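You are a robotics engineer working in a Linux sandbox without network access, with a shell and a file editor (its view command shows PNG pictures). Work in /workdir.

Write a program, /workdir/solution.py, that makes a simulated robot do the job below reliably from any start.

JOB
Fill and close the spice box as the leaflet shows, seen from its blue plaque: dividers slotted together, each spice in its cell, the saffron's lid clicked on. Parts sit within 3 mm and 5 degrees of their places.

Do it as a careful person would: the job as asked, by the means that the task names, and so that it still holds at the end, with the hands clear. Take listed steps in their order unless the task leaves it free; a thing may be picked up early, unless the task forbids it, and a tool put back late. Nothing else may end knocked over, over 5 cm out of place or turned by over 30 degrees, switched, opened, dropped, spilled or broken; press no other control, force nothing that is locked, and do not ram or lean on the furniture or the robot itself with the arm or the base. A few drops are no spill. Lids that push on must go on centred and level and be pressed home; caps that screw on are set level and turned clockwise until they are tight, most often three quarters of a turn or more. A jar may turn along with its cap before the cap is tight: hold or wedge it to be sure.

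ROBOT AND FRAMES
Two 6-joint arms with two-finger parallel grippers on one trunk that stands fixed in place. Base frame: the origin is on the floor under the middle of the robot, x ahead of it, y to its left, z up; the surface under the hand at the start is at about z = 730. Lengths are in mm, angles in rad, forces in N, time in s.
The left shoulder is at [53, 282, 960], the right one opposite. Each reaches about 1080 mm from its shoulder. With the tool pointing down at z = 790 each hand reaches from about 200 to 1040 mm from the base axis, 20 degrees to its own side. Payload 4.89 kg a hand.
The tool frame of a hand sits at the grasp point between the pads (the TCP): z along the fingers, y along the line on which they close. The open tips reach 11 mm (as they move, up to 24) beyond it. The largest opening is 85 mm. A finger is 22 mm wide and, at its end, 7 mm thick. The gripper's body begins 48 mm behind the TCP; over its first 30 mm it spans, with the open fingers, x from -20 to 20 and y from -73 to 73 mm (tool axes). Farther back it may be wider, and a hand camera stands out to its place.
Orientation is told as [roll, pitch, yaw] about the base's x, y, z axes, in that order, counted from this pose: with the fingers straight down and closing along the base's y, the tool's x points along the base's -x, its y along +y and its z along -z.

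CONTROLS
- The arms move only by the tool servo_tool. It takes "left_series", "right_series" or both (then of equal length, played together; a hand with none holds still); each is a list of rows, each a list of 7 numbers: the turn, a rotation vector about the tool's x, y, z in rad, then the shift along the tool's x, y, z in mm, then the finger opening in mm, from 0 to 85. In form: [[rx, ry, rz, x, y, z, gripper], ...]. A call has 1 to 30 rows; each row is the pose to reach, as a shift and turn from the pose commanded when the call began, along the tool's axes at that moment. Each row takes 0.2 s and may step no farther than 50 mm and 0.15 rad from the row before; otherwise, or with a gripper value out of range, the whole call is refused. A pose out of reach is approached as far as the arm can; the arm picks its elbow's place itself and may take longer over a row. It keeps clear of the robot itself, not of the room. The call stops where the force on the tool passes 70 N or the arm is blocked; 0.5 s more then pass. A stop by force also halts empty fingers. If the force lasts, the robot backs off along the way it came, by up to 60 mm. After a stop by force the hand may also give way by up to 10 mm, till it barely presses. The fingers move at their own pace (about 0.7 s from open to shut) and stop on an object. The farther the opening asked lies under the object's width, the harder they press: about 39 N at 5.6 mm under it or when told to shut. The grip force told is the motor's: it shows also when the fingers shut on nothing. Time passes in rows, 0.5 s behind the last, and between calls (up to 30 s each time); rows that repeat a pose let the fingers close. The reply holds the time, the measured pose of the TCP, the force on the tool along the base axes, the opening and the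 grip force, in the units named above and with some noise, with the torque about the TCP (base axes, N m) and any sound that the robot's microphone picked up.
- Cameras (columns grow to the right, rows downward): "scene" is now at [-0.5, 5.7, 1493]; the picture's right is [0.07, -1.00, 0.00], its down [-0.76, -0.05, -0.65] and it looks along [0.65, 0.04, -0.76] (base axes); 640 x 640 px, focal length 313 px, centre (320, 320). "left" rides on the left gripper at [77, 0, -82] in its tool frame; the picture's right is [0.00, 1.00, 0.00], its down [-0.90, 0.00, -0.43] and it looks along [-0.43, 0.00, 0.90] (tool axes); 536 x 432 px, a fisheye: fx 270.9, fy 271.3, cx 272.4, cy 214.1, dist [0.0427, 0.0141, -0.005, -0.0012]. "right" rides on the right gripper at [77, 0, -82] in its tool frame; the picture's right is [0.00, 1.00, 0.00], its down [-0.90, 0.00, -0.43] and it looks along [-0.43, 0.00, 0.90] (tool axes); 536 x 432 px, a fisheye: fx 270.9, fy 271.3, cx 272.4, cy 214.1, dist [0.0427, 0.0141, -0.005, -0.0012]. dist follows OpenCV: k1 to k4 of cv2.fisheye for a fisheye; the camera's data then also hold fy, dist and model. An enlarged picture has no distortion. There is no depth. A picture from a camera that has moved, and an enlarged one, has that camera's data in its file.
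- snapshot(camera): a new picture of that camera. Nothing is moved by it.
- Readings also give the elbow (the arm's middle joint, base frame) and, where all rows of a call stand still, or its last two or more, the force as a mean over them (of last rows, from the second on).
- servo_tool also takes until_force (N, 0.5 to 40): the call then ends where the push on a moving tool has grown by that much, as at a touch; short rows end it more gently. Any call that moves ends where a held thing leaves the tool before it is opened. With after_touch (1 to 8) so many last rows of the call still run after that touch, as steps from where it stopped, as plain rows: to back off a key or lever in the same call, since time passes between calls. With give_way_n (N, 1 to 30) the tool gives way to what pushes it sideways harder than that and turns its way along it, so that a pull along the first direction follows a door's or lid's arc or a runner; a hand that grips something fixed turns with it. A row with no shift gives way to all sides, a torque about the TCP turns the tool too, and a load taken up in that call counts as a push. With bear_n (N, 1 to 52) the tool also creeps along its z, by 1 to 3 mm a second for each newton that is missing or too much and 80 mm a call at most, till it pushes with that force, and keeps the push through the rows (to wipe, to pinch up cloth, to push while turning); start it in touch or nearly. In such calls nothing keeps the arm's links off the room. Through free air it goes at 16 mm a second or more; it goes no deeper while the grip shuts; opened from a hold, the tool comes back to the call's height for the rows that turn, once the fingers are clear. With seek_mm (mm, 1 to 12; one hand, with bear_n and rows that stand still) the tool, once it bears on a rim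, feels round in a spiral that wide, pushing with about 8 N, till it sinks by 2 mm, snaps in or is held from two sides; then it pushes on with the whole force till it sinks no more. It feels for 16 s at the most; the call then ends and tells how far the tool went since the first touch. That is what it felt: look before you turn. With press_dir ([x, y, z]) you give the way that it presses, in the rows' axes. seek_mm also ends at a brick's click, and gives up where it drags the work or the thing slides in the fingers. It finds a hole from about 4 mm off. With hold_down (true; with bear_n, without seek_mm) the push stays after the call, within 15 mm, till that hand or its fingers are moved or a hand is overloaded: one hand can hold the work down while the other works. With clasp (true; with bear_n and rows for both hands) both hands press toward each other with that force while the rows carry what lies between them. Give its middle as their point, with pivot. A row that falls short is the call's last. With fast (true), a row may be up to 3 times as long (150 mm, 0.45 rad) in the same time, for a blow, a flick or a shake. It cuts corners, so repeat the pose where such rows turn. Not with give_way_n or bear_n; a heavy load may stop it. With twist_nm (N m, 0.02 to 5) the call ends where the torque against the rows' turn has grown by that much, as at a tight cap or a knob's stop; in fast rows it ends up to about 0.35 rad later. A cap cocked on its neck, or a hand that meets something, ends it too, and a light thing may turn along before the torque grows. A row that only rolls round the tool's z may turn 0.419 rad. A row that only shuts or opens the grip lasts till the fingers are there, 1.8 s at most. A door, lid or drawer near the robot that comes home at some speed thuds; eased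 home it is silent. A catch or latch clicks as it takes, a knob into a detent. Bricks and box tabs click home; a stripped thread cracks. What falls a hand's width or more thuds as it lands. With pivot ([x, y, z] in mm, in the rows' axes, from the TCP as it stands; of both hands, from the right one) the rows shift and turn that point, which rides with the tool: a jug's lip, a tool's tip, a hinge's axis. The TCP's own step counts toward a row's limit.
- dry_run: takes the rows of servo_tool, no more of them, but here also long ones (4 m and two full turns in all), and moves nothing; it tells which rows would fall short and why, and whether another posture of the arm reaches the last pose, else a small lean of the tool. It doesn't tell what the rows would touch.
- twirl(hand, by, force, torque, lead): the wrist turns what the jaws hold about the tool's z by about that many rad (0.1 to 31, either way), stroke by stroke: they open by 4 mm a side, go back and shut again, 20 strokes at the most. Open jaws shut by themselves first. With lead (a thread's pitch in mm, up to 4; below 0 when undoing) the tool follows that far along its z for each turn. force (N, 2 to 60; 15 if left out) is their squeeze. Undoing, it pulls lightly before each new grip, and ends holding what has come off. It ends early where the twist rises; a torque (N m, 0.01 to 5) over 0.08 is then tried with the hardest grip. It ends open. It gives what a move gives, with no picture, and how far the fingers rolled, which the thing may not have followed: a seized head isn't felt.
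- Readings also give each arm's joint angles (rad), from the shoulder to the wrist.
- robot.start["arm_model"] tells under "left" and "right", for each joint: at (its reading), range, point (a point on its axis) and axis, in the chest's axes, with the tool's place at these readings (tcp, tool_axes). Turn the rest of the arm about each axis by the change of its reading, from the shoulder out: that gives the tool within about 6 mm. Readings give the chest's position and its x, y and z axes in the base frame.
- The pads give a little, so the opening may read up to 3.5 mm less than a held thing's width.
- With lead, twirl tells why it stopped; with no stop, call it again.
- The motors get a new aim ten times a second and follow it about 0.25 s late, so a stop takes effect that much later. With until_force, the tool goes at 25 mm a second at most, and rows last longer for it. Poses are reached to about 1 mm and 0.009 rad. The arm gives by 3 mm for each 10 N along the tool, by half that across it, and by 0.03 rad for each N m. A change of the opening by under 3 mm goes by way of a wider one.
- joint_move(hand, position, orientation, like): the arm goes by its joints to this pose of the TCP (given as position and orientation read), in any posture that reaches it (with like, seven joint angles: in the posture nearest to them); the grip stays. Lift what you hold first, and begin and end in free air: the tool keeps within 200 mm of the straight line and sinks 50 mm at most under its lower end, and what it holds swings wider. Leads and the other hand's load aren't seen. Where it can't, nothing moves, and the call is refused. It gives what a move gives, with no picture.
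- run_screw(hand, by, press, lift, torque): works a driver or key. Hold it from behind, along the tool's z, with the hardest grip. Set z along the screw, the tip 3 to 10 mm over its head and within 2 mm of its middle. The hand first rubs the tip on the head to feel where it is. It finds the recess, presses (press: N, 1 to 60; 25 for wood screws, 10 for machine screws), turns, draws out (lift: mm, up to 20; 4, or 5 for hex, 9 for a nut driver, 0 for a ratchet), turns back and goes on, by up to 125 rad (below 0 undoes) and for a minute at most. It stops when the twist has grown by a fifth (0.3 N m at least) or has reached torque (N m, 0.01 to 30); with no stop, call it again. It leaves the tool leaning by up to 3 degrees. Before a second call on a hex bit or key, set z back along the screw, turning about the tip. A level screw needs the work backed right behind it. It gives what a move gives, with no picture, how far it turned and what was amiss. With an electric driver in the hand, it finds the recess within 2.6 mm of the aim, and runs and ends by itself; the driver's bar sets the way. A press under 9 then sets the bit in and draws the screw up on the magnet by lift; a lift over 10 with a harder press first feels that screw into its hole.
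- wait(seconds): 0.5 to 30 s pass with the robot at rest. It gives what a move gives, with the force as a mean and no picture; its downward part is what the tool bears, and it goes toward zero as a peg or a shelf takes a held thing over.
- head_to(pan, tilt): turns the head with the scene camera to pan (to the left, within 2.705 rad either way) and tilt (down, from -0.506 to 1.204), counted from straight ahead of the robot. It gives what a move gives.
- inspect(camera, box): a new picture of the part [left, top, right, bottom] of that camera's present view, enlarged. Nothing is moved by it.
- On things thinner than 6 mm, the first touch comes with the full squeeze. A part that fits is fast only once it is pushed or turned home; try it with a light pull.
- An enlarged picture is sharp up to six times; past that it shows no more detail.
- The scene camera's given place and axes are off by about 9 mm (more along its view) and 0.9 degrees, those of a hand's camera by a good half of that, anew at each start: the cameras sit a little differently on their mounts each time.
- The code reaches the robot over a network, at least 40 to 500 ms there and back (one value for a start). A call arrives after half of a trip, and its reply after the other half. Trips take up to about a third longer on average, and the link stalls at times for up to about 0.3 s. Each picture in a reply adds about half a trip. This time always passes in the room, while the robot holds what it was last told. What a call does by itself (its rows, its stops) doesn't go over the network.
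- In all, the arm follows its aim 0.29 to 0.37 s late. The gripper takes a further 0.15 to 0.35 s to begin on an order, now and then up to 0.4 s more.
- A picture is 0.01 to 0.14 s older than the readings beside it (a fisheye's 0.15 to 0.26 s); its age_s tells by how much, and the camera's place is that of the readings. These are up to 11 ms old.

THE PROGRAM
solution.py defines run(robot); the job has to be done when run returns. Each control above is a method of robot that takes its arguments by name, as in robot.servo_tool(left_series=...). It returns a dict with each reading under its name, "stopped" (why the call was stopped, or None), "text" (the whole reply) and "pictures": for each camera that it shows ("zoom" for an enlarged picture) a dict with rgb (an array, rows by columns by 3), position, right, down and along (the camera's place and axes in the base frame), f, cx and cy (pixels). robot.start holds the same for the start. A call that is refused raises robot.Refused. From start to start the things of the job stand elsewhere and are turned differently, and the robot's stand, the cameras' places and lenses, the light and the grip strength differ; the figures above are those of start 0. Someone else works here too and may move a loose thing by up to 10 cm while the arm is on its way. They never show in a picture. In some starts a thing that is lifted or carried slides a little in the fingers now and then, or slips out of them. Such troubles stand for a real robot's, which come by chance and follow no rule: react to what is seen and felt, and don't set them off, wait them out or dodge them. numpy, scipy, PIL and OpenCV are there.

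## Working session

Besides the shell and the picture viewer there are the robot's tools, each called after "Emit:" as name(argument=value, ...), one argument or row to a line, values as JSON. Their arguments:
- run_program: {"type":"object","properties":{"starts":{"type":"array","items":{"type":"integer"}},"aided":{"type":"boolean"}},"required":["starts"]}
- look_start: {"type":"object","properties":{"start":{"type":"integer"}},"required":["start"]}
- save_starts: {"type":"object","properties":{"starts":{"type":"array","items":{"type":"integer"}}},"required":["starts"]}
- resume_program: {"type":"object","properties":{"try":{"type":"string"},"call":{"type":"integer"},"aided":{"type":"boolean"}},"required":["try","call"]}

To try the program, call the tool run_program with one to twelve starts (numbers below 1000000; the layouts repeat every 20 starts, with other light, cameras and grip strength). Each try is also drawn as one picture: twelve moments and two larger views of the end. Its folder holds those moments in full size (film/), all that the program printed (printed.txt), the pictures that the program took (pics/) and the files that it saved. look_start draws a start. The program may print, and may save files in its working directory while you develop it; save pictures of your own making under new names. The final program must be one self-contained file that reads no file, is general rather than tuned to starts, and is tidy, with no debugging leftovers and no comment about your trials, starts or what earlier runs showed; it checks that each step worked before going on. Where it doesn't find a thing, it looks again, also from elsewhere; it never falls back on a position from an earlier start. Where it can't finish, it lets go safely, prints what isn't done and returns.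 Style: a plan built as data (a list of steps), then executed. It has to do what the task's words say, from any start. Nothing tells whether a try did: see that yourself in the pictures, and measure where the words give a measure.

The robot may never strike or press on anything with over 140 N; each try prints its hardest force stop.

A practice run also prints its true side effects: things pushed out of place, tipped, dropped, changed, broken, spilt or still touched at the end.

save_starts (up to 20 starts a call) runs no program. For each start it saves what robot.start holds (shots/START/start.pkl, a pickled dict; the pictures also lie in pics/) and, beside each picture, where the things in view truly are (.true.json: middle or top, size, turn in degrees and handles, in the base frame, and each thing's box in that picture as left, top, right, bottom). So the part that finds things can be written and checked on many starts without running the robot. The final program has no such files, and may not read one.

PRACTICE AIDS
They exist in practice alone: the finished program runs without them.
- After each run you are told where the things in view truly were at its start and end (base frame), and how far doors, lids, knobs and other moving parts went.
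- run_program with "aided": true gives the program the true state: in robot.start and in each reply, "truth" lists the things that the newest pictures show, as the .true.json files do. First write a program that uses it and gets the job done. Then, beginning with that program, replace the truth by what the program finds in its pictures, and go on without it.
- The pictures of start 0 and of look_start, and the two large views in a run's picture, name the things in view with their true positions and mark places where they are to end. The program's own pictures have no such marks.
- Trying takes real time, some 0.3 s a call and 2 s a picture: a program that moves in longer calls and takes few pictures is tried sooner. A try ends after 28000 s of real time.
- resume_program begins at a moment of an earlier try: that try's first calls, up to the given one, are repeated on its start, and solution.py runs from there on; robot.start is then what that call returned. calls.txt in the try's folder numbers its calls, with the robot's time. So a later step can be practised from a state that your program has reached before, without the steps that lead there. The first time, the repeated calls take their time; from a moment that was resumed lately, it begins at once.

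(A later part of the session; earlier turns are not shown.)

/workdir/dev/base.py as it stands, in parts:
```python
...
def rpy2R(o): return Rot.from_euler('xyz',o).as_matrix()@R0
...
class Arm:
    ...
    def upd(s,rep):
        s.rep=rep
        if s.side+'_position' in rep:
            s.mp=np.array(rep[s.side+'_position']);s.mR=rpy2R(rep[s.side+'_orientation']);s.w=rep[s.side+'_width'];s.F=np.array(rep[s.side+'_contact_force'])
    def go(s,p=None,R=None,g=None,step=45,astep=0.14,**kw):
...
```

Emit:
run_program(
  starts=[21,22,23,24,25,26,27,28,29,30,31,32],
  aided=true,
)

```text
start 21: the program ran to its end; ended at 16 s after 14 calls; force stops 0; side effects: none; picture: runs/007_start21/film.png
truly, at the start (base frame, mm): spice box middle [658.0, 77.0, 748.0], turned -86.0 degrees; dark divider middle [601.0, 347.0, 750.0], turned -110.0 degrees; dark divider middle [629.0, 337.0, 750.0], turned -110.0 degrees; pale divider middle [657.0, 327.0, 750.0], turned -110.0 degrees; pale divider middle [686.0, 316.0, 750.0], turned -110.0 degrees; turmeric cup middle [490.0, -159.0, 753.0], turned 152.0 degrees; chilli cup middle [813.0, -126.0, 753.0], turned 100.0 degrees; cumin cup middle [728.0, -263.0, 753.0], turned -58.0 degrees; cardamom cup middle [630.0, -217.0, 753.0], turned 111.0 degrees; saffron cup middle [626.0, -93.0, 753.0], turned 96.0 degrees; salt cup middle [478.0, -68.0, 753.0], turned 153.0 degrees; nigella cup middle [497.0, 122.0, 753.0], turned -89.0 degrees; rose petal cup middle [421.0, -246.0, 753.0], turned -179.0 degrees; sumac cup middle [716.0, -134.0, 753.0], turned -180.0 degrees; spice box lid middle [864.0, 354.0, 761.0], turned -10.0 degrees; saffron cup lid middle [825.0, 69.0, 736.0], turned -67.0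 degrees
truly, at the end (base frame, mm): spice box middle [658.0, 77.0, 748.0], turned -86.0 degrees; dark divider middle [601.0, 347.0, 750.0], turned -110.0 degrees; dark divider middle [629.0, 337.0, 750.0], turned -110.0 degrees; pale divider middle [657.0, 327.0, 750.0], turned -110.0 degrees; pale divider middle [686.0, 316.0, 750.0], turned -110.0 degrees; turmeric cup middle [490.0, -159.0, 753.0], turned 152.0 degrees; chilli cup middle [813.0, -126.0, 753.0], turned 100.0 degrees; cumin cup middle [728.0, -263.0, 753.0], turned -58.0 degrees; cardamom cup middle [630.0, -217.0, 753.0], turned 111.0 degrees; saffron cup middle [626.0, -93.0, 753.0], turned 96.0 degrees; salt cup middle [478.0, -68.0, 753.0], turned 153.0 degrees; nigella cup middle [497.0, 122.0, 753.0], turned -89.0 degrees; rose petal cup middle [421.0, -246.0, 753.0], turned -179.0 degrees; sumac cup middle [716.0, -134.0, 753.0], turned -180.0 degrees; spice box lid middle [864.0, 354.0, 761.0], turned -10.0 degrees; saffron cup lid middle [825.0, 69.0, 736.0], turned -67.0 degrees

start 22: the program ran to its end; ended at 19 s after 14 calls; force stops 0; side effects: none; picture: runs/007_start22/film.png
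truly, at the start (base frame, mm): spice box middle [509.0, 26.0, 748.0], turned -119.0 degrees; dark divider middle [571.0, 335.0, 750.0], turned -106.0 degrees; dark divider middle [600.0, 327.0, 750.0], turned -106.0 degrees; pale divider middle [629.0, 318.0, 750.0], turned -106.0 degrees; pale divider middle [658.0, 310.0, 750.0], turned -106.0 degrees; turmeric cup middle [817.0, -175.0, 753.0], turned 34.0 degrees; chilli cup middle [777.0, -44.0, 753.0], turned 138.0 degrees; cumin cup middle [706.0, 68.0, 753.0], turned -34.0 degrees; cardamom cup middle [726.0, -129.0, 753.0], turned -1.0 degrees; saffron cup middle [786.0, 42.0, 753.0], turned 78.0 degrees; salt cup middle [629.0, -226.0, 753.0], turned -24.0 degrees; nigella cup middle [728.0, -199.0, 753.0], turned -13.0 degrees; rose petal cup middle [713.0, 169.0, 753.0], turned -144.0 degrees; sumac cup middle [441.0, -300.0, 753.0], turned -105.0 degrees; spice box lid middle [887.0, 358.0, 761.0], turned -81.0 degrees; saffron cup lid middle [835.0, 132.0, 736.0], turned -89.0 degrees
truly, at the end (base frame, mm): spice box middle [509.0, 26.0, 748.0], turned -119.0 degrees; dark divider middle [571.0, 335.0, 750.0], turned -106.0 degrees; dark divider middle [600.0, 327.0, 750.0], turned -106.0 degrees; pale divider middle [629.0, 318.0, 750.0], turned -106.0 degrees; pale divider middle [658.0, 310.0, 750.0], turned -106.0 degrees; turmeric cup middle [817.0, -175.0, 753.0], turned 34.0 degrees; chilli cup middle [777.0, -44.0, 753.0], turned 138.0 degrees; cumin cup middle [706.0, 68.0, 753.0], turned -34.0 degrees; cardamom cup middle [726.0, -129.0, 753.0], turned -1.0 degrees; saffron cup middle [786.0, 42.0, 753.0], turned 78.0 degrees; salt cup middle [629.0, -226.0, 753.0], turned -24.0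 degrees; nigella cup middle [728.0, -199.0, 753.0], turned -13.0 degrees; rose petal cup middle [713.0, 169.0, 753.0], turned -144.0 degrees; sumac cup middle [441.0, -300.0, 753.0], turned -105.0 degrees; spice box lid middle [887.0, 358.0, 761.0], turned -81.0 degrees; saffron cup lid middle [835.0, 132.0, 736.0], turned -89.0 degrees

start 23: the program ran to its end; ended at 18 s after 14 calls; force stops 0; side effects: none; picture: runs/007_start23/film.png
truly, at the start (base frame, mm): spice box middle [574.0, -26.0, 748.0], turned -92.0 degrees; dark divider middle [442.0, 245.0, 750.0], turned -111.0 degrees; dark divider middle [470.0, 234.0, 750.0], turned -111.0 degrees; pale divider middle [498.0, 223.0, 750.0], turned -111.0 degrees; pale divider middle [526.0, 212.0, 750.0], turned -111.0 degrees; turmeric cup middle [407.0, -352.0, 753.0], turned 80.0 degrees; chilli cup middle [409.0, -140.0, 753.0], turned -13.0 degrees; cumin cup middle [689.0, -278.0, 753.0], turned 0.0 degrees; cardamom cup middle [405.0, -43.0, 753.0], turned 132.0 degrees; saffron cup middle [507.0, -397.0, 753.0], turned -72.0 degrees; salt cup middle [590.0, -216.0, 753.0], turned 71.0 degrees; nigella cup middle [511.0, -309.0, 753.0], turned -97.0 degrees; rose petal cup middle [706.0, -170.0, 753.0], turned -177.0 degrees; sumac cup middle [322.0, -149.0, 753.0], turned 160.0 degrees; spice box lid middle [728.0, 217.0, 761.0], turned -169.0 degrees; saffron cup lid middle [725.0, 30.0, 736.0], turned 80.0 degrees
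truly, at the end (base frame, mm): spice box middle [574.0, -26.0, 748.0], turned -92.0 degrees; dark divider middle [442.0, 245.0, 750.0], turned -111.0 degrees; dark divider middle [470.0, 234.0, 750.0], turned -111.0 degrees; pale divider middle [498.0, 223.0, 750.0], turned -111.0 degrees; pale divider middle [526.0, 212.0, 750.0], turned -111.0 degrees; turmeric cup middle [407.0, -352.0, 753.0], turned 80.0 degrees; chilli cup middle [409.0, -140.0, 753.0], turned -13.0 degrees; cumin cup middle [689.0, -278.0, 753.0], turned 0.0 degrees; cardamom cup middle [405.0, -43.0, 753.0], turned 132.0 degrees; saffron cup middle [507.0, -397.0, 753.0], turned -72.0 degrees; salt cup middle [590.0, -216.0, 753.0], turned 71.0 degrees; nigella cup middle [511.0, -309.0, 753.0], turned -97.0 degrees; rose petal cup middle [706.0, -170.0, 753.0], turned -177.0 degrees; sumac cup middle [322.0, -149.0, 753.0], turned 160.0 degrees; spice box lid middle [728.0, 217.0, 761.0], turned -169.0 degrees; saffron cup lid middle [725.0, 30.0, 736.0], turned 80.0 degrees

start 24: the program ran to its end; ended at 21 s after 14 calls; force stops 0; side effects: none; picture: runs/007_start24/film.png
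truly, at the start (base frame, mm): spice box middle [574.0, 117.0, 748.0], turned -91.0 degrees; dark divider middle [444.0, 338.0, 750.0], turned -59.0 degrees; dark divider middle [470.0, 354.0, 750.0], turned -59.0 degrees; pale divider middle [496.0, 369.0, 750.0], turned -59.0 degrees; pale divider middle [521.0, 384.0, 750.0], turned -59.0 degrees; turmeric cup middle [612.0, -132.0, 753.0], turned -12.0 degrees; chilli cup middle [524.0, -45.0, 753.0], turned -28.0 degrees; cumin cup middle [337.0, -174.0, 753.0], turned -179.0 degrees; cardamom cup middle [270.0, 44.0, 753.0], turned -76.0 degrees; saffron cup middle [724.0, -224.0, 753.0], turned 84.0 degrees; salt cup middle [640.0, -46.0, 753.0], turned -94.0 degrees; nigella cup middle [513.0, -152.0, 753.0], turned -109.0 degrees; rose petal cup middle [422.0, 76.0, 753.0], turned 60.0 degrees; sumac cup middle [529.0, -256.0, 753.0], turned -43.0 degrees; spice box lid middle [821.0, 360.0, 761.0], turned 98.0 degrees; saffron cup lid middle [728.0, 48.0, 736.0], turned 95.0 degrees
truly, at the end (base frame, mm): spice box middle [574.0, 117.0, 748.0], turned -91.0 degrees; dark divider middle [444.0, 338.0, 750.0], turned -59.0 degrees; dark divider middle [470.0, 354.0, 750.0], turned -59.0 degrees; pale divider middle [496.0, 369.0, 750.0], turned -59.0 degrees; pale divider middle [521.0, 384.0, 750.0], turned -59.0 degrees; turmeric cup middle [612.0, -132.0, 753.0], turned -12.0 degrees; chilli cup middle [524.0, -45.0, 753.0], turned -28.0 degrees; cumin cup middle [337.0, -174.0, 753.0], turned -179.0 degrees; cardamom cup middle [270.0, 44.0, 753.0], turned -76.0 degrees; saffron cup middle [724.0, -224.0, 753.0], turned 84.0 degrees; salt cup middle [640.0, -46.0, 753.0], turned -94.0 degrees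; nigella cup middle [513.0, -152.0, 753.0], turned -109.0 degrees; rose petal cup middle [422.0, 76.0, 753.0], turned 60.0 degrees; sumac cup middle [529.0, -256.0, 753.0], turned -43.0 degrees; spice box lid middle [821.0, 360.0, 761.0], turned 98.0 degrees; saffron cup lid middle [728.0, 48.0, 736.0], turned 95.0 degrees

start 25: the program ran to its end; ended at 17 s after 14 calls; force stops 0; side effects: none; picture: runs/007_start25/film.png
truly, at the start (base frame, mm): spice box middle [590.0, 115.0, 748.0], turned -94.0 degrees; dark divider middle [591.0, 365.0, 750.0], turned -75.0 degrees; dark divider middle [620.0, 373.0, 750.0], turned -75.0 degrees; pale divider middle [649.0, 380.0, 750.0], turned -75.0 degrees; pale divider middle [678.0, 388.0, 750.0], turned -75.0 degrees; turmeric cup middle [495.0, -160.0, 753.0], turned 11.0 degrees; chilli cup middle [764.0, -149.0, 753.0], turned -95.0 degrees; cumin cup middle [780.0, 54.0, 753.0], turned 134.0 degrees; cardamom cup middle [571.0, -146.0, 753.0], turned -180.0 degrees; saffron cup middle [974.0, -238.0, 753.0], turned 82.0 degrees; salt cup middle [516.0, -70.0, 753.0], turned 88.0 degrees; nigella cup middle [659.0, -251.0, 753.0], turned -129.0 degrees; rose petal cup middle [760.0, -60.0, 753.0], turned -82.0 degrees; sumac cup middle [836.0, -211.0, 753.0], turned 169.0 degrees; spice box lid middle [946.0, 397.0, 761.0], turned 160.0 degrees; saffron cup lid middle [754.0, 145.0, 736.0], turned -87.0 degrees
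truly, at the end (base frame, mm): spice box middle [590.0, 115.0, 748.0], turned -94.0 degrees; dark divider middle [591.0, 365.0, 750.0], turned -75.0 degrees; dark divider middle [620.0, 373.0, 750.0], turned -75.0 degrees; pale divider middle [649.0, 380.0, 750.0], turned -75.0 degrees; pale divider middle [678.0, 388.0, 750.0], turned -75.0 degrees; turmeric cup middle [495.0, -160.0, 753.0], turned 11.0 degrees; chilli cup middle [764.0, -149.0, 753.0], turned -95.0 degrees; cumin cup middle [780.0, 54.0, 753.0], turned 134.0 degrees; cardamom cup middle [571.0, -146.0, 753.0], turned -180.0 degrees; saffron cup middle [974.0, -238.0, 753.0], turned 82.0 degrees; salt cup middle [516.0, -70.0, 753.0], turned 88.0 degrees; nigella cup middle [659.0, -251.0, 753.0], turned -129.0 degrees; rose petal cup middle [760.0, -60.0, 753.0], turned -82.0 degrees; sumac cup middle [836.0, -211.0, 753.0], turned 169.0 degrees; spice box lid middle [946.0, 397.0, 761.0], turned 160.0 degrees; saffron cup lid middle [754.0, 145.0, 736.0], turned -87.0 degrees

start 26: the program ran to its end; ended at 17 s after 14 calls; force stops 0; side effects: none; picture: runs/007_start26/film.png
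truly, at the start (base frame, mm): spice box middle [431.0, 189.0, 748.0], turned 3.0 degrees; dark divider middle [457.0, 423.0, 750.0], turned -73.0 degrees; dark divider middle [485.0, 432.0, 750.0], turned -73.0 degrees; pale divider middle [514.0, 441.0, 750.0], turned -73.0 degrees; pale divider middle [543.0, 449.0, 750.0], turned -73.0 degrees; turmeric cup middle [545.0, 15.0, 753.0], turned 145.0 degrees; chilli cup middle [446.0, 13.0, 753.0], turned 93.0 degrees; cumin cup middle [735.0, -137.0, 753.0], turned 9.0 degrees; cardamom cup middle [711.0, 250.0, 753.0], turned -5.0 degrees; saffron cup middle [784.0, -227.0, 753.0], turned 41.0 degrees; salt cup middle [635.0, 47.0, 753.0], turned 55.0 degrees; nigella cup middle [637.0, 154.0, 753.0], turned -71.0 degrees; rose petal cup middle [724.0, 124.0, 753.0], turned -9.0 degrees; sumac cup middle [491.0, -172.0, 753.0], turned -42.0 degrees; spice box lid middle [822.0, 437.0, 761.0], turned -130.0 degrees; saffron cup lid middle [740.0, 35.0, 736.0], turned 149.0 degrees
truly, at the end (base frame, mm): spice box middle [431.0, 189.0, 748.0], turned 3.0 degrees; dark divider middle [457.0, 423.0, 750.0], turned -73.0 degrees; dark divider middle [485.0, 432.0, 750.0], turned -73.0 degrees; pale divider middle [514.0, 441.0, 750.0], turned -73.0 degrees; pale divider middle [543.0, 449.0, 750.0], turned -73.0 degrees; turmeric cup middle [545.0, 15.0, 753.0], turned 145.0 degrees; chilli cup middle [446.0, 13.0, 753.0], turned 93.0 degrees; cumin cup middle [735.0, -137.0, 753.0], turned 9.0 degrees; cardamom cup middle [711.0, 250.0, 753.0], turned -5.0 degrees; saffron cup middle [784.0, -227.0, 753.0], turned 41.0 degrees; salt cup middle [635.0, 47.0, 753.0], turned 55.0 degrees; nigella cup middle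 [637.0, 154.0, 753.0], turned -71.0 degrees; rose petal cup middle [724.0, 124.0, 753.0], turned -9.0 degrees; sumac cup middle [491.0, -172.0, 753.0], turned -42.0 degrees; spice box lid middle [822.0, 437.0, 761.0], turned -130.0 degrees; saffron cup lid middle [740.0, 35.0, 736.0], turned 149.0 degrees

start 27: the program ran to its end; ended at 20 s after 14 calls; force stops 0; side effects: none; picture: runs/007_start27/film.png
truly, at the start (base frame, mm): spice box middle [666.0, 38.0, 748.0], turned -89.0 degrees; dark divider middle [507.0, 251.0, 750.0], turned -83.0 degrees; dark divider middle [537.0, 254.0, 750.0], turned -83.0 degrees; pale divider middle [567.0, 258.0, 750.0], turned -83.0 degrees; pale divider middle [596.0, 261.0, 750.0], turned -83.0 degrees; turmeric cup middle [601.0, -249.0, 753.0], turned 38.0 degrees; chilli cup middle [579.0, -133.0, 753.0], turned 43.0 degrees; cumin cup middle [781.0, -368.0, 753.0], turned -85.0 degrees; cardamom cup middle [453.0, -336.0, 753.0], turned 71.0 degrees; saffron cup middle [801.0, -187.0, 753.0], turned 96.0 degrees; salt cup middle [488.0, 57.0, 753.0], turned -115.0 degrees; nigella cup middle [686.0, -342.0, 753.0], turned 25.0 degrees; rose petal cup middle [684.0, -118.0, 753.0], turned 134.0 degrees; sumac cup middle [705.0, -227.0, 753.0], turned 65.0 degrees; spice box lid middle [882.0, 284.0, 761.0], turned 159.0 degrees; saffron cup lid middle [826.0, 57.0, 736.0], turned 62.0 degrees
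truly, at the end (base frame, mm): spice box middle [666.0, 38.0, 748.0], turned -89.0 degrees; dark divider middle [507.0, 251.0, 750.0], turned -83.0 degrees; dark divider middle [537.0, 254.0, 750.0], turned -83.0 degrees; pale divider middle [567.0, 258.0, 750.0], turned -83.0 degrees; pale divider middle [596.0, 261.0, 750.0], turned -83.0 degrees; turmeric cup middle [601.0, -249.0, 753.0], turned 38.0 degrees; chilli cup middle [579.0, -133.0, 753.0], turned 43.0 degrees; cumin cup middle [781.0, -368.0, 753.0], turned -85.0 degrees; cardamom cup middle [453.0, -336.0, 753.0], turned 71.0 degrees; saffron cup middle [801.0, -187.0, 753.0], turned 96.0 degrees; salt cup middle [488.0, 57.0, 753.0], turned -115.0 degrees; nigella cup middle [686.0, -342.0, 753.0], turned 25.0 degrees; rose petal cup middle [684.0, -118.0, 753.0], turned 134.0 degrees; sumac cup middle [705.0, -227.0, 753.0], turned 65.0 degrees; spice box lid middle [882.0, 284.0, 761.0], turned 159.0 degrees; saffron cup lid middle [826.0, 57.0, 736.0], turned 62.0 degrees

start 28: the program ran to its end; ended at 19 s after 14 calls; force stops 0; side effects: none; picture: runs/007_start28/film.png
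truly, at the start (base frame, mm): spice box middle [719.0, 120.0, 748.0], turned -90.0 degrees; dark divider middle [494.0, 386.0, 750.0], turned -127.0 degrees; dark divider middle [518.0, 368.0, 750.0], turned -127.0 degrees; pale divider middle [542.0, 350.0, 750.0], turned -127.0 degrees; pale divider middle [566.0, 332.0, 750.0], turned -127.0 degrees; turmeric cup middle [768.0, -185.0, 753.0], turned 133.0 degrees; chilli cup middle [529.0, 88.0, 753.0], turned -80.0 degrees; cumin cup middle [429.0, -169.0, 753.0], turned -31.0 degrees; cardamom cup middle [861.0, 135.0, 753.0], turned 174.0 degrees; saffron cup middle [876.0, -243.0, 753.0], turned -116.0 degrees; salt cup middle [674.0, -179.0, 753.0], turned -121.0 degrees; nigella cup middle [456.0, -58.0, 753.0], turned 0.0 degrees; rose petal cup middle [601.0, -58.0, 753.0], turned 119.0 degrees; sumac cup middle [844.0, -79.0, 753.0], turned 131.0 degrees; spice box lid middle [870.0, 363.0, 761.0], turned -80.0 degrees; saffron cup lid middle [871.0, 30.0, 736.0], turned 93.0 degrees
truly, at the end (base frame, mm): spice box middle [719.0, 120.0, 748.0], turned -90.0 degrees; dark divider middle [494.0, 386.0, 750.0], turned -127.0 degrees; dark divider middle [518.0, 368.0, 750.0], turned -127.0 degrees; pale divider middle [542.0, 350.0, 750.0], turned -127.0 degrees; pale divider middle [566.0, 332.0, 750.0], turned -127.0 degrees; turmeric cup middle [768.0, -185.0, 753.0], turned 133.0 degrees; chilli cup middle [529.0, 88.0, 753.0], turned -80.0 degrees; cumin cup middle [429.0, -169.0, 753.0], turned -31.0 degrees; cardamom cup middle [861.0, 135.0, 753.0], turned 174.0 degrees; saffron cup middle [876.0, -243.0, 753.0], turned -116.0 degrees; salt cup middle [674.0, -179.0, 753.0], turned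 -121.0 degrees; nigella cup middle [456.0, -58.0, 753.0], turned 0.0 degrees; rose petal cup middle [601.0, -58.0, 753.0], turned 119.0 degrees; sumac cup middle [844.0, -79.0, 753.0], turned 131.0 degrees; spice box lid middle [870.0, 363.0, 761.0], turned -80.0 degrees; saffron cup lid middle [871.0, 30.0, 736.0], turned 93.0 degrees

start 29: the program ran to its end; ended at 16 s after 14 calls; force stops 0; side effects: none; picture: runs/007_start29/film.png
truly, at the start (base frame, mm): spice box middle [589.0, 59.0, 748.0], turned 6.0 degrees; dark divider middle [466.0, 305.0, 750.0], turned -88.0 degrees; dark divider middle [496.0, 306.0, 750.0], turned -88.0 degrees; pale divider middle [526.0, 307.0, 750.0], turned -88.0 degrees; pale divider middle [556.0, 309.0, 750.0], turned -88.0 degrees; turmeric cup middle [774.0, -225.0, 753.0], turned 120.0 degrees; chilli cup middle [579.0, -313.0, 753.0], turned -105.0 degrees; cumin cup middle [421.0, -114.0, 753.0], turned 164.0 degrees; cardamom cup middle [433.0, -26.0, 753.0], turned -102.0 degrees; saffron cup middle [755.0, -44.0, 753.0], turned 22.0 degrees; salt cup middle [557.0, -153.0, 753.0], turned -111.0 degrees; nigella cup middle [679.0, -258.0, 753.0], turned 89.0 degrees; rose petal cup middle [668.0, -113.0, 753.0], turned -138.0 degrees; sumac cup middle [338.0, -108.0, 753.0], turned 39.0 degrees; spice box lid middle [822.0, 336.0, 761.0], turned 89.0 degrees; saffron cup lid middle [758.0, 177.0, 736.0], turned 89.0 degrees
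truly, at the end (base frame, mm): spice box middle [589.0, 59.0, 748.0], turned 6.0 degrees; dark divider middle [466.0, 305.0, 750.0], turned -88.0 degrees; dark divider middle [496.0, 306.0, 750.0], turned -88.0 degrees; pale divider middle [526.0, 307.0, 750.0], turned -88.0 degrees; pale divider middle [556.0, 309.0, 750.0], turned -88.0 degrees; turmeric cup middle [774.0, -225.0, 753.0], turned 120.0 degrees; chilli cup middle [579.0, -313.0, 753.0], turned -105.0 degrees; cumin cup middle [421.0, -114.0, 753.0], turned 164.0 degrees; cardamom cup middle [433.0, -26.0, 753.0], turned -102.0 degrees; saffron cup middle [755.0, -44.0, 753.0], turned 22.0 degrees; salt cup middle [557.0, -153.0, 753.0], turned -111.0 degrees; nigella cup middle [679.0, -258.0, 753.0], turned 89.0 degrees; rose petal cup middle [668.0, -113.0, 753.0], turned -138.0 degrees; sumac cup middle [338.0, -108.0, 753.0], turned 39.0 degrees; spice box lid middle [822.0, 336.0, 761.0], turned 89.0 degrees; saffron cup lid middle [758.0, 177.0, 736.0], turned 89.0 degrees

start 30: the program ran to its end; ended at 23 s after 14 calls; force stops 0; side effects: none; picture: runs/007_start30/film.png
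truly, at the start (base frame, mm): spice box middle [518.0, 79.0, 748.0], turned -52.0 degrees; dark divider middle [568.0, 350.0, 750.0], turned -102.0 degrees; dark divider middle [597.0, 344.0, 750.0], turned -102.0 degrees; pale divider middle [627.0, 338.0, 750.0], turned -102.0 degrees; pale divider middle [656.0, 331.0, 750.0], turned -102.0 degrees; turmeric cup middle [529.0, -157.0, 753.0], turned -163.0 degrees; chilli cup middle [417.0, -200.0, 753.0], turned -25.0 degrees; cumin cup middle [744.0, -204.0, 753.0], turned -153.0 degrees; cardamom cup middle [615.0, -231.0, 753.0], turned -8.0 degrees; saffron cup middle [867.0, -322.0, 753.0], turned 163.0 degrees; salt cup middle [659.0, -144.0, 753.0], turned 151.0 degrees; nigella cup middle [512.0, -241.0, 753.0], turned 13.0 degrees; rose petal cup middle [759.0, -100.0, 753.0], turned 96.0 degrees; sumac cup middle [777.0, -302.0, 753.0], turned -24.0 degrees; spice box lid middle [850.0, 335.0, 761.0], turned -98.0 degrees; saffron cup lid middle [717.0, 24.0, 736.0], turned -54.0 degrees
truly, at the end (base frame, mm): spice box middle [518.0, 79.0, 748.0], turned -52.0 degrees; dark divider middle [568.0, 350.0, 750.0], turned -102.0 degrees; dark divider middle [597.0, 344.0, 750.0], turned -102.0 degrees; pale divider middle [627.0, 338.0, 750.0], turned -102.0 degrees; pale divider middle [656.0, 331.0, 750.0], turned -102.0 degrees; turmeric cup middle [529.0, -157.0, 753.0], turned -163.0 degrees; chilli cup middle [417.0, -200.0, 753.0], turned -25.0 degrees; cumin cup middle [744.0, -204.0, 753.0], turned -153.0 degrees; cardamom cup middle [615.0, -231.0, 753.0], turned -8.0 degrees; saffron cup middle [867.0, -322.0, 753.0], turned 163.0 degrees; salt cup middle [659.0, -144.0, 753.0],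 turned 151.0 degrees; nigella cup middle [512.0, -241.0, 753.0], turned 13.0 degrees; rose petal cup middle [759.0, -100.0, 753.0], turned 96.0 degrees; sumac cup middle [777.0, -302.0, 753.0], turned -24.0 degrees; spice box lid middle [850.0, 335.0, 761.0], turned -98.0 degrees; saffron cup lid middle [717.0, 24.0, 736.0], turned -54.0 degrees

start 31: the program ran to its end; ended at 16 s after 14 calls; force stops 0; side effects: none; picture: runs/007_start31/film.png
truly, at the start (base frame, mm): spice box middle [608.0, 84.0, 748.0], turned -102.0 degrees; dark divider middle [513.0, 338.0, 750.0], turned -109.0 degrees; dark divider middle [542.0, 329.0, 750.0], turned -109.0 degrees; pale divider middle [570.0, 319.0, 750.0], turned -109.0 degrees; pale divider middle [598.0, 310.0, 750.0], turned -109.0 degrees; turmeric cup middle [566.0, -253.0, 753.0], turned 49.0 degrees; chilli cup middle [476.0, -259.0, 753.0], turned 60.0 degrees; cumin cup middle [650.0, -168.0, 753.0], turned -14.0 degrees; cardamom cup middle [362.0, -211.0, 753.0], turned 45.0 degrees; saffron cup middle [681.0, -90.0, 753.0], turned 177.0 degrees; salt cup middle [501.0, -163.0, 753.0], turned 165.0 degrees; nigella cup middle [405.0, -112.0, 753.0], turned -8.0 degrees; rose petal cup middle [347.0, 83.0, 753.0], turned 121.0 degrees; sumac cup middle [427.0, 56.0, 753.0], turned 89.0 degrees; spice box lid middle [776.0, 350.0, 761.0], turned -98.0 degrees; saffron cup lid middle [576.0, -129.0, 736.0], turned -88.0 degrees
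truly, at the end (base frame, mm): spice box middle [608.0, 84.0, 748.0], turned -102.0 degrees; dark divider middle [513.0, 338.0, 750.0], turned -109.0 degrees; dark divider middle [542.0, 329.0, 750.0], turned -109.0 degrees; pale divider middle [570.0, 319.0, 750.0], turned -109.0 degrees; pale divider middle [598.0, 310.0, 750.0], turned -109.0 degrees; turmeric cup middle [566.0, -253.0, 753.0], turned 49.0 degrees; chilli cup middle [476.0, -259.0, 753.0], turned 60.0 degrees; cumin cup middle [650.0, -168.0, 753.0], turned -14.0 degrees; cardamom cup middle [362.0, -211.0, 753.0], turned 45.0 degrees; saffron cup middle [681.0, -90.0, 753.0], turned 177.0 degrees; salt cup middle [501.0, -163.0, 753.0], turned 165.0 degrees; nigella cup middle [405.0, -112.0, 753.0], turned -8.0 degrees; rose petal cup middle [347.0, 83.0, 753.0], turned 121.0 degrees; sumac cup middle [427.0, 56.0, 753.0], turned 89.0 degrees; spice box lid middle [776.0, 350.0, 761.0], turned -98.0 degrees; saffron cup lid middle [576.0, -129.0, 736.0], turned -88.0 degrees

start 32: the program ran to its end; ended at 15 s after 14 calls; force stops 0; side effects: none; picture: runs/007_start32/film.png
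truly, at the start (base frame, mm): spice box middle [710.0, 137.0, 748.0], turned -101.0 degrees; dark divider middle [506.0, 379.0, 750.0], turned -80.0 degrees; dark divider middle [535.0, 384.0, 750.0], turned -80.0 degrees; pale divider middle [565.0, 390.0, 750.0], turned -80.0 degrees; pale divider middle [595.0, 395.0, 750.0], turned -80.0 degrees; turmeric cup middle [419.0, 34.0, 753.0], turned -82.0 degrees; chilli cup middle [726.0, -156.0, 753.0], turned 153.0 degrees; cumin cup middle [409.0, -175.0, 753.0], turned 50.0 degrees; cardamom cup middle [501.0, 6.0, 753.0], turned -79.0 degrees; saffron cup middle [718.0, -237.0, 753.0], turned 175.0 degrees; salt cup middle [488.0, 232.0, 753.0], turned -163.0 degrees; nigella cup middle [520.0, 135.0, 753.0], turned -169.0 degrees; rose petal cup middle [663.0, -65.0, 753.0], turned -5.0 degrees; sumac cup middle [565.0, -83.0, 753.0], turned -94.0 degrees; spice box lid middle [800.0, 404.0, 761.0], turned -88.0 degrees; saffron cup lid middle [799.0, -53.0, 736.0], turned -142.0 degrees
truly, at the end (base frame, mm): spice box middle [710.0, 137.0, 748.0], turned -101.0 degrees; dark divider middle [506.0, 379.0, 750.0], turned -80.0 degrees; dark divider middle [535.0, 384.0, 750.0], turned -80.0 degrees; pale divider middle [565.0, 390.0, 750.0], turned -80.0 degrees; pale divider middle [595.0, 395.0, 750.0], turned -80.0 degrees; turmeric cup middle [419.0, 34.0, 753.0], turned -82.0 degrees; chilli cup middle [726.0, -156.0, 753.0], turned 153.0 degrees; cumin cup middle [409.0, -175.0, 753.0], turned 50.0 degrees; cardamom cup middle [501.0, 6.0, 753.0], turned -79.0 degrees; saffron cup middle [718.0, -237.0, 753.0], turned 175.0 degrees; salt cup middle [488.0, 232.0, 753.0], turned -163.0 degrees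; nigella cup middle [520.0, 135.0, 753.0], turned -169.0 degrees; rose petal cup middle [663.0, -65.0, 753.0], turned -5.0 degrees; sumac cup middle [565.0, -83.0, 753.0], turned -94.0 degrees; spice box lid middle [800.0, 404.0, 761.0], turned -88.0 degrees; saffron cup lid middle [799.0, -53.0, 736.0], turned -142.0 degrees
```

```bash
cd /workdir; ls runs
```

```text
002_start0
003_start0
004_start0
005_start0
006_start0
007_start21
007_start22
007_start23
007_start24
007_start25
007_start26
007_start27
007_start28
007_start29
007_start30
007_start31
007_start32
```

```bash
cd /workdir; python3 -c "
import pickle,numpy as np,cv2
rows=[]
for s in (21,26,30):
    t,p=pickle.load(open(f'runs/007_start{s}/survey.pkl','rb'))
    rows.append(np.hstack([p[i]['rgb'] for i in (1,3,5)]))
cv2.imwrite('tmp/a.png',np.vstack(rows)[...,::-1])
"
```

```text
(no output)
```

View /workdir/tmp/a.png

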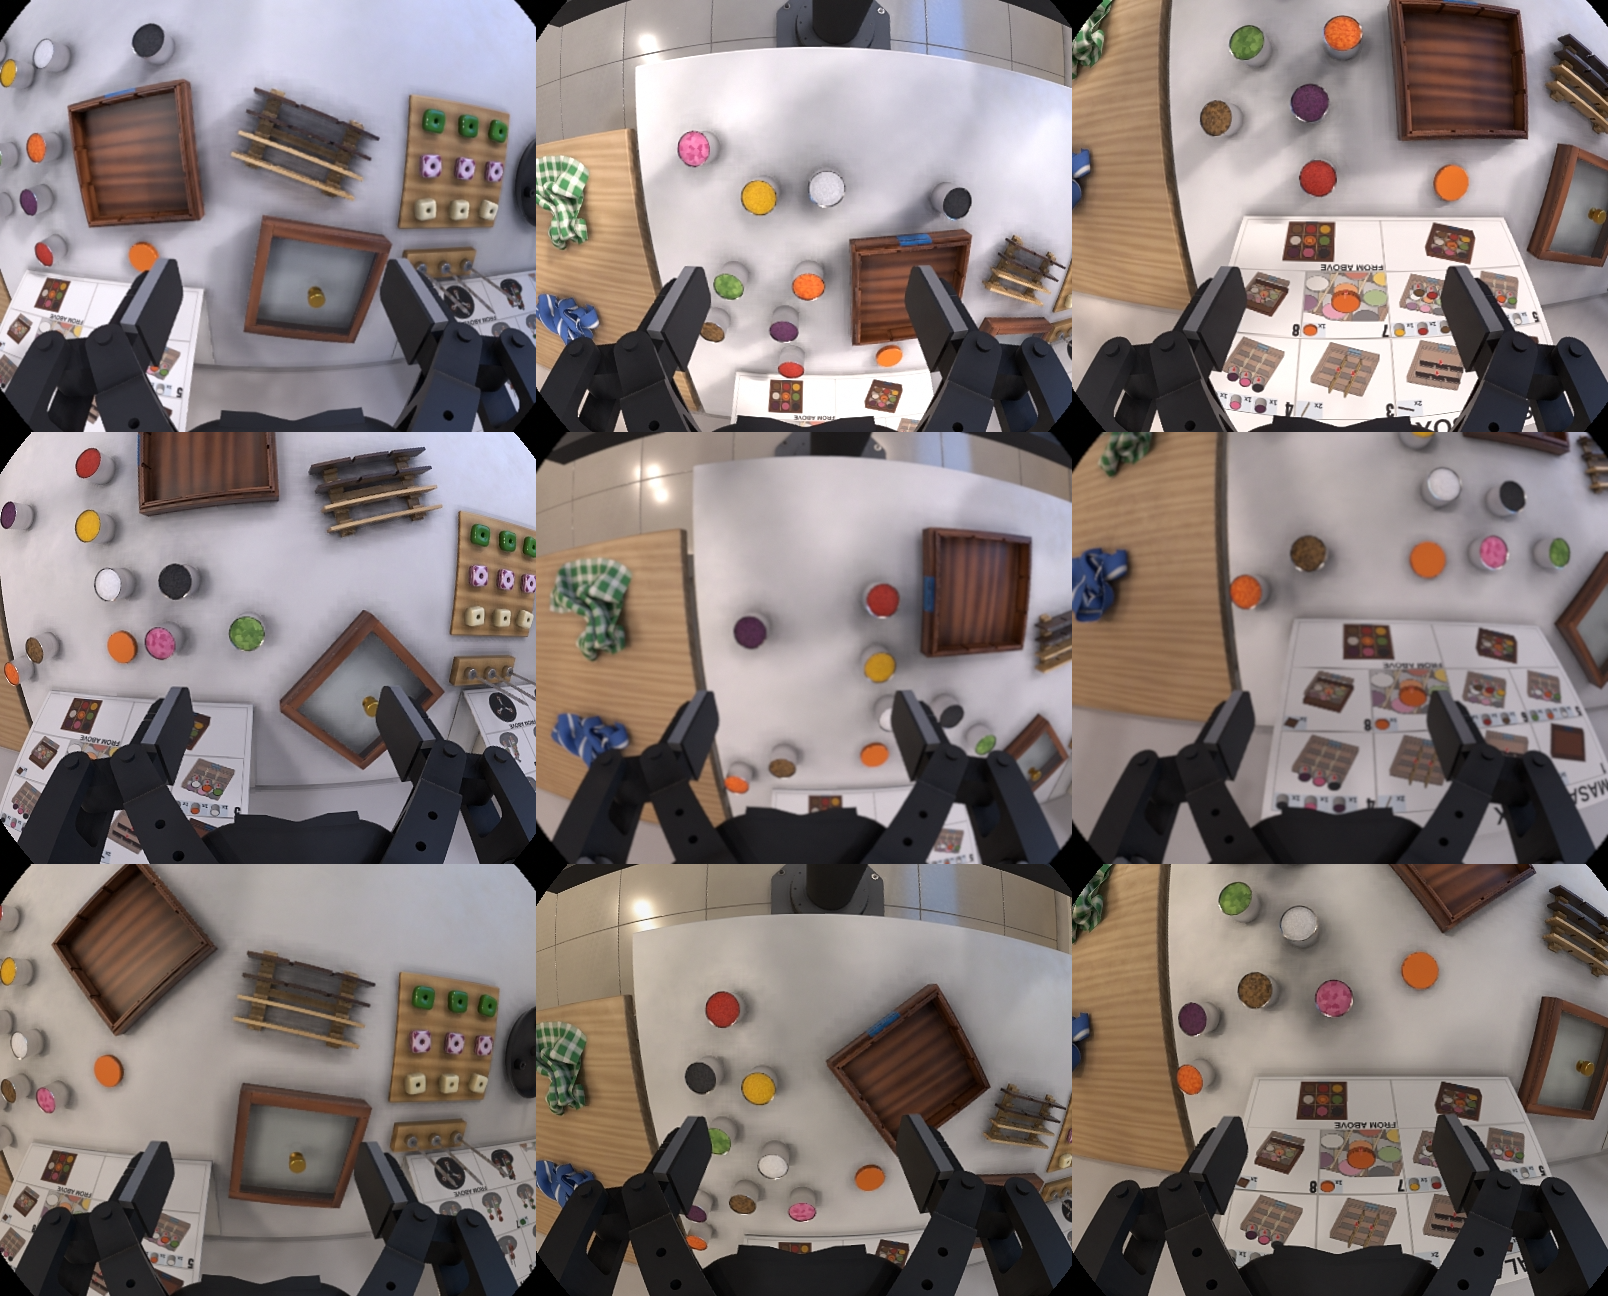

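```bash
cd /workdir; cat dev/base.py > solution.py; cat >> solution.py <<'EOF'
def still(A,n):
    A.upd(A.r.servo_tool(**{A.side+'_series':[[0,0,0,0,0,0,A.g]]*n}))
def err(A):
    return np.r_[A.mp-A.p,Rot.from_matrix(A.mR@A.R.T).as_rotvec()*1000]
def run(robot):
    np.set_printoptions(suppress=True,linewidth=200,precision=1,floatmode='fixed',sign=' ')
    A=Arm(robot,'left');rng=np.random.default_rng(0);log=[]
    for k in range(14):
        p=np.array([600,150,900])+rng.uniform(-1,1,3)*[120,120,30];yaw=rng.uniform(-1.5,1.5)
        A.go(p,rpy2R([0,0,yaw]));e=[err(A)]
        for n in (3,3,6):
            still(A,n);e.append(err(A))
        A.go(p-[0,0,12],step=2);e.append(err(A))
        A.go(p-[0,0,24],step=1);e.append(err(A))
        print(p,round(yaw,4),A.rep['left_orientation']);log.append(e)
        for x in e:print('    ',x)
    print(np.sqrt((np.array(log)**2).mean(0)))
EOF
```

```text
(no output)
```

Emit:
run_program(
  starts=[0],
)

```text
start 0: the program ran to its end; ended at 187 s after 84 calls; force stops 0; side effects: none; picture: runs/008_start0/film.png
truly, at the start (base frame, mm): spice box middle [619.0, 70.0, 748.0], turned -90.0 degrees; dark divider middle [423.0, 343.0, 750.0], turned -129.0 degrees; dark divider middle [447.0, 324.0, 750.0], turned -129.0 degrees; pale divider middle [470.0, 305.0, 750.0], turned -129.0 degrees; pale divider middle [494.0, 287.0, 750.0], turned -129.0 degrees; turmeric cup middle [597.0, -240.0, 753.0], turned 123.0 degrees; chilli cup middle [593.0, -316.0, 753.0], turned 83.0 degrees; cumin cup middle [446.0, -164.0, 753.0], turned 38.0 degrees; cardamom cup middle [544.0, -104.0, 753.0], turned -25.0 degrees; saffron cup middle [498.0, -242.0, 753.0], turned -6.0 degrees; salt cup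 middle [725.0, -104.0, 753.0], turned 179.0 degrees; nigella cup middle [445.0, 116.0, 753.0], turned 5.0 degrees; rose petal cup middle [766.0, 175.0, 753.0], turned -20.0 degrees; sumac cup middle [672.0, -174.0, 753.0], turned -5.0 degrees; spice box lid middle [810.0, 358.0, 761.0], turned -87.0 degrees; saffron cup lid middle [718.0, -289.0, 736.0], turned 111.0 degrees
truly, at the end (base frame, mm): spice box middle [619.0, 70.0, 748.0], turned -90.0 degrees; dark divider middle [423.0, 343.0, 750.0], turned -129.0 degrees; dark divider middle [447.0, 324.0, 750.0], turned -129.0 degrees; pale divider middle [470.0, 305.0, 750.0], turned -129.0 degrees; pale divider middle [494.0, 287.0, 750.0], turned -129.0 degrees; turmeric cup middle [597.0, -240.0, 753.0], turned 123.0 degrees; chilli cup middle [593.0, -316.0, 753.0], turned 83.0 degrees; cumin cup middle [446.0, -164.0, 753.0], turned 38.0 degrees; cardamom cup middle [544.0, -104.0, 753.0], turned -25.0 degrees; saffron cup middle [498.0, -242.0, 753.0], turned -6.0 degrees; salt cup middle [725.0, -104.0, 753.0], turned 179.0 degrees; nigella cup middle [445.0, 116.0, 753.0], turned 5.0 degrees; rose petal cup middle [766.0, 175.0, 753.0], turned -20.0 degrees; sumac cup middle [672.0, -174.0, 753.0], turned -5.0 degrees; spice box lid middle [810.0, 358.0, 761.0], turned -87.0 degrees; saffron cup lid middle [718.0, -289.0, 736.0], turned 111.0 degrees
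 -2.4 -1.0 -2.7  1.0  1.4]
     [-0.1 -1.1 -0.1 -2.7  1.0  1.4]
     [-0.2  0.3 -0.0 -2.7  1.0  1.4]
[ 627.7  122.1  929.8] 1.4425 [0.002, 0.0, 1.445]
     [ 0.1 -1.6  0.7 -1.5  4.2  4.5]
     [ 0.0 -1.3  0.7  0.3  2.0  2.5]
     [ 0.0 -1.3  0.7  0.3  2.0  2.5]
     [ 0.0 -1.3  0.7  0.3  2.0  2.5]
     [-0.5 -0.9 -0.0  0.3  2.0  2.5]
     [-0.5  0.0 -0.4  0.3  2.0  2.5]
[ 644.5  186.1  911.3] -0.3332 [0.003, -0.002, -0.333]
     [ 0.5  0.4 -0.1 -1.6 -4.7  0.2]
     [ 0.4 -0.0 -0.2  2.2 -2.9  0.2]
     [ 0.4 -0.0 -0.2  2.2 -2.9  0.2]
     [ 0.4 -0.0 -0.2  2.2 -2.9  0.2]
     [-0.9 -0.2  0.5  2.2 -2.9  0.2]
     [-0.1  0.7  0.8  2.2 -2.9  0.2]
[ 512.4  203.2  901.5] -0.5693 [0.0, 0.0, -0.572]
     [ 0.4  0.5 -0.4 -1.1 -1.7  5.3]
     [ 0.5  0.5  0.1  0.0  0.0 -2.7]
     [ 0.4  0.5  0.1  0.0  0.0 -2.7]
     [ 0.4  0.5  0.1  0.0  0.0 -2.7]
     [-0.5  0.4  0.3  0.0  0.0 -2.7]
     [ 0.2  0.4  0.7  0.0  0.0 -2.7]
[ 596.6  243.5  926.0] -0.4266 [-0.002, -0.002, -0.428]
     [-1.1  0.5  0.9 -2.7  1.2 -1.4]
     [-1.2  0.5  0.8 -2.6 -1.0 -1.4]
     [-1.1  0.5  0.8 -2.6 -1.0 -1.4]
     [-1.2  0.5  0.8 -2.6 -1.0 -1.4]
     [ 0.2 -0.5  0.7 -2.6 -1.0 -1.4]
     [-0.1  0.3  0.5 -2.6 -1.0 -1.4]
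[ 617.2  107.2  905.7] -0.4863 [-0.002, 0.002, -0.487]
     [ 0.3  1.0 -0.1  1.4  2.7 -2.7]
     [ 0.2  1.5  0.0 -0.8  2.7 -0.7]
     [ 0.2  1.5 -0.1 -0.8  2.7 -0.7]
     [ 0.2  1.5 -0.1 -0.8  2.7 -0.7]
     [ 0.0  0.6 -0.6 -0.8  2.7 -0.7]
     [ 0.2 -0.3  0.0 -0.8  2.7 -0.7]
[ 574.0  243.7  883.6] 0.3696 [0.002, 0.0, 0.372]
     [-0.1  0.5 -0.6 -2.6  1.1  3.4]
     [-0.1  0.2 -0.6  1.9  0.7  2.4]
     [ 0.0  0.2 -0.6  1.9  0.7  2.4]
     [-0.1  0.2 -0.6  1.9  0.7  2.4]
     [-0.1  0.2 -0.0  1.1  2.6  2.4]
     [-0.1  0.3  0.3  1.9  0.7  2.4]
[ 500.2  229.8  917.2] -0.7819 [0.0, -0.005, -0.784]
     [ 0.2  1.3 -0.1 -4.9 -5.0 -3.1]
     [ 0.4  1.3 -0.1 -3.5 -3.5 -2.1]
     [ 0.4  1.2 -0.1 -3.5 -3.5 -2.1]
     [ 0.4  1.2 -0.1 -3.5 -3.5 -2.1]
     [ 0.3  0.4  1.6 -3.5 -3.5 -2.1]
     [-0.6  0.1  0.6 -3.5 -3.5 -2.1]
[ 690.4   44.1  890.2] -1.0492 [0.003, -0.002, -1.046]
     [-0.1 -1.4  1.2  3.6 -0.2  2.2]
     [-0.3 -1.2  1.3 -0.2 -3.6  3.2]
     [-0.3 -1.2  1.3 -0.2 -3.6  3.2]
     [-0.3 -1.2  1.3 -0.2 -3.6  3.2]
     [ 0.1 -0.1 -0.2 -0.2 -3.6  3.2]
     [ 0.0 -0.1 -0.1 -0.2 -3.6  3.2]
[[ 0.5  1.1  0.9  3.2  2.9  2.6]
 [ 0.5  1.1  0.8  2.1  2.1  1.9]
 [ 0.5  1.1  0.8  2.1  2.1  1.9]
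 [ 0.5  1.1  0.8  2.1  2.1  1.9]
 [ 0.4  0.5  0.6  2.1  2.2  1.9]
 [ 0.4  0.5  0.4  2.1  2.1  1.9]]
```

```bash
cd /workdir; head -56 runs/008_start0/printed.txt
```

```text
[ 632.9   94.7  872.5] -1.4504 [0.003, 0.0, -1.45]
     [-0.4 -0.8 -0.6  2.5 -3.7 -1.6]
     [-0.5 -0.5 -0.4  0.4 -3.0  0.4]
     [-0.5 -0.5 -0.4  0.4 -3.0  0.4]
     [-0.5 -0.5 -0.4  0.4 -3.0  0.4]
     [ 0.2  0.3  0.1  0.4 -3.0  0.4]
     [-0.1 -0.4  0.1  0.4 -3.0  0.4]
[ 675.2  249.1  906.4] 0.6885 [-0.002, 0.003, 0.689]
     [ 0.6 -0.1  0.2 -4.1  1.8  2.5]
     [ 0.6 -0.3  0.1 -3.5  1.0  0.5]
     [ 0.6 -0.3  0.1 -3.5  1.0  0.5]
     [ 0.6 -0.3  0.1 -3.5  1.0  0.5]
     [ 0.3 -0.5  0.3 -3.5  1.0  0.5]
     [-0.6 -0.4  0.3 -3.5  1.0  0.5]
[ 610.5  254.4  919.0] -1.4918 [0.0, -0.003, -1.489]
     [ 0.7 -0.1  0.7 -3.0 -0.2  0.8]
     [ 0.8 -0.0  0.6 -3.0 -0.2  2.8]
     [ 0.8 -0.0  0.6 -3.0 -0.2  2.8]
     [ 0.8 -0.1  0.6 -3.0 -0.2  2.8]
     [-0.3 -0.2 -0.1 -3.0 -0.2  2.8]
     [ 0.8  0.3  0.4 -3.0 -0.2  2.8]
[ 685.8   38.1  913.8] -0.973 [0.002, 0.0, -0.974]
     [-0.1 -1.7  2.1  5.3 -2.4 -1.0]
     [-0.1 -1.7  2.0  1.1 -1.7 -1.0]
     [-0.1 -1.7  2.0  1.1 -1.7 -1.0]
     [-0.1 -1.7  2.0  1.1 -1.7 -1.0]
     [-0.4 -0.8  0.8  1.1 -1.7 -1.0]
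     [-0.1  0.2 -0.4  1.1 -1.7 -1.0]
[ 687.2  160.0  888.0] -0.2319 [0.002, 0.0, -0.231]
     [-0.1  0.2 -0.6 -2.4 -1.5  0.9]
     [-0.2  0.0 -0.8  1.9 -0.5  0.9]
     [-0.2  0.0 -0.8  1.9 -0.5  0.9]
     [-0.2  0.0 -0.8  1.9 -0.5  0.9]
     [-0.2  0.2  0.4  1.9 -0.5  0.9]
     [-0.6 -1.2  0.6  1.9 -0.5  0.9]
[ 486.8   59.8  910.2] 0.4416 [-0.002, 0.002, 0.443]
     [-0.5 -2.6 -1.7  3.9 -3.7 -0.6]
     [ 0.0 -2.4 -1.0 -2.7  1.0  1.4]
     [ 0.0 -2.4 -1.0 -2.7  1.0  1.4]
     [ 0.0 -2.4 -1.0 -2.7  1.0  1.4]
     [-0.1 -1.1 -0.1 -2.7  1.0  1.4]
     [-0.2  0.3 -0.0 -2.7  1.0  1.4]
[ 627.7  122.1  929.8] 1.4425 [0.002, 0.0, 1.445]
     [ 0.1 -1.6  0.7 -1.5  4.2  4.5]
     [ 0.0 -1.3  0.7  0.3  2.0  2.5]
     [ 0.0 -1.3  0.7  0.3  2.0  2.5]
     [ 0.0 -1.3  0.7  0.3  2.0  2.5]
     [-0.5 -0.9 -0.0  0.3  2.0  2.5]
     [-0.5  0.0 -0.4  0.3  2.0  2.5]
[ 644.5  186.1  911.3] -0.3332 [0.003, -0.002, -0.333]
     [ 0.5  0.4 -0.1 -1.6 -4.7  0.2]
     [ 0.4 -0.0 -0.2  2.2 -2.9  0.2]
     [ 0.4 -0.0 -0.2  2.2 -2.9  0.2]
     [ 0.4 -0.0 -0.2  2.2 -2.9  0.2]
     [-0.9 -0.2  0.5  2.2 -2.9  0.2]
     [-0.1  0.7  0.8  2.2 -2.9  0.2]
```

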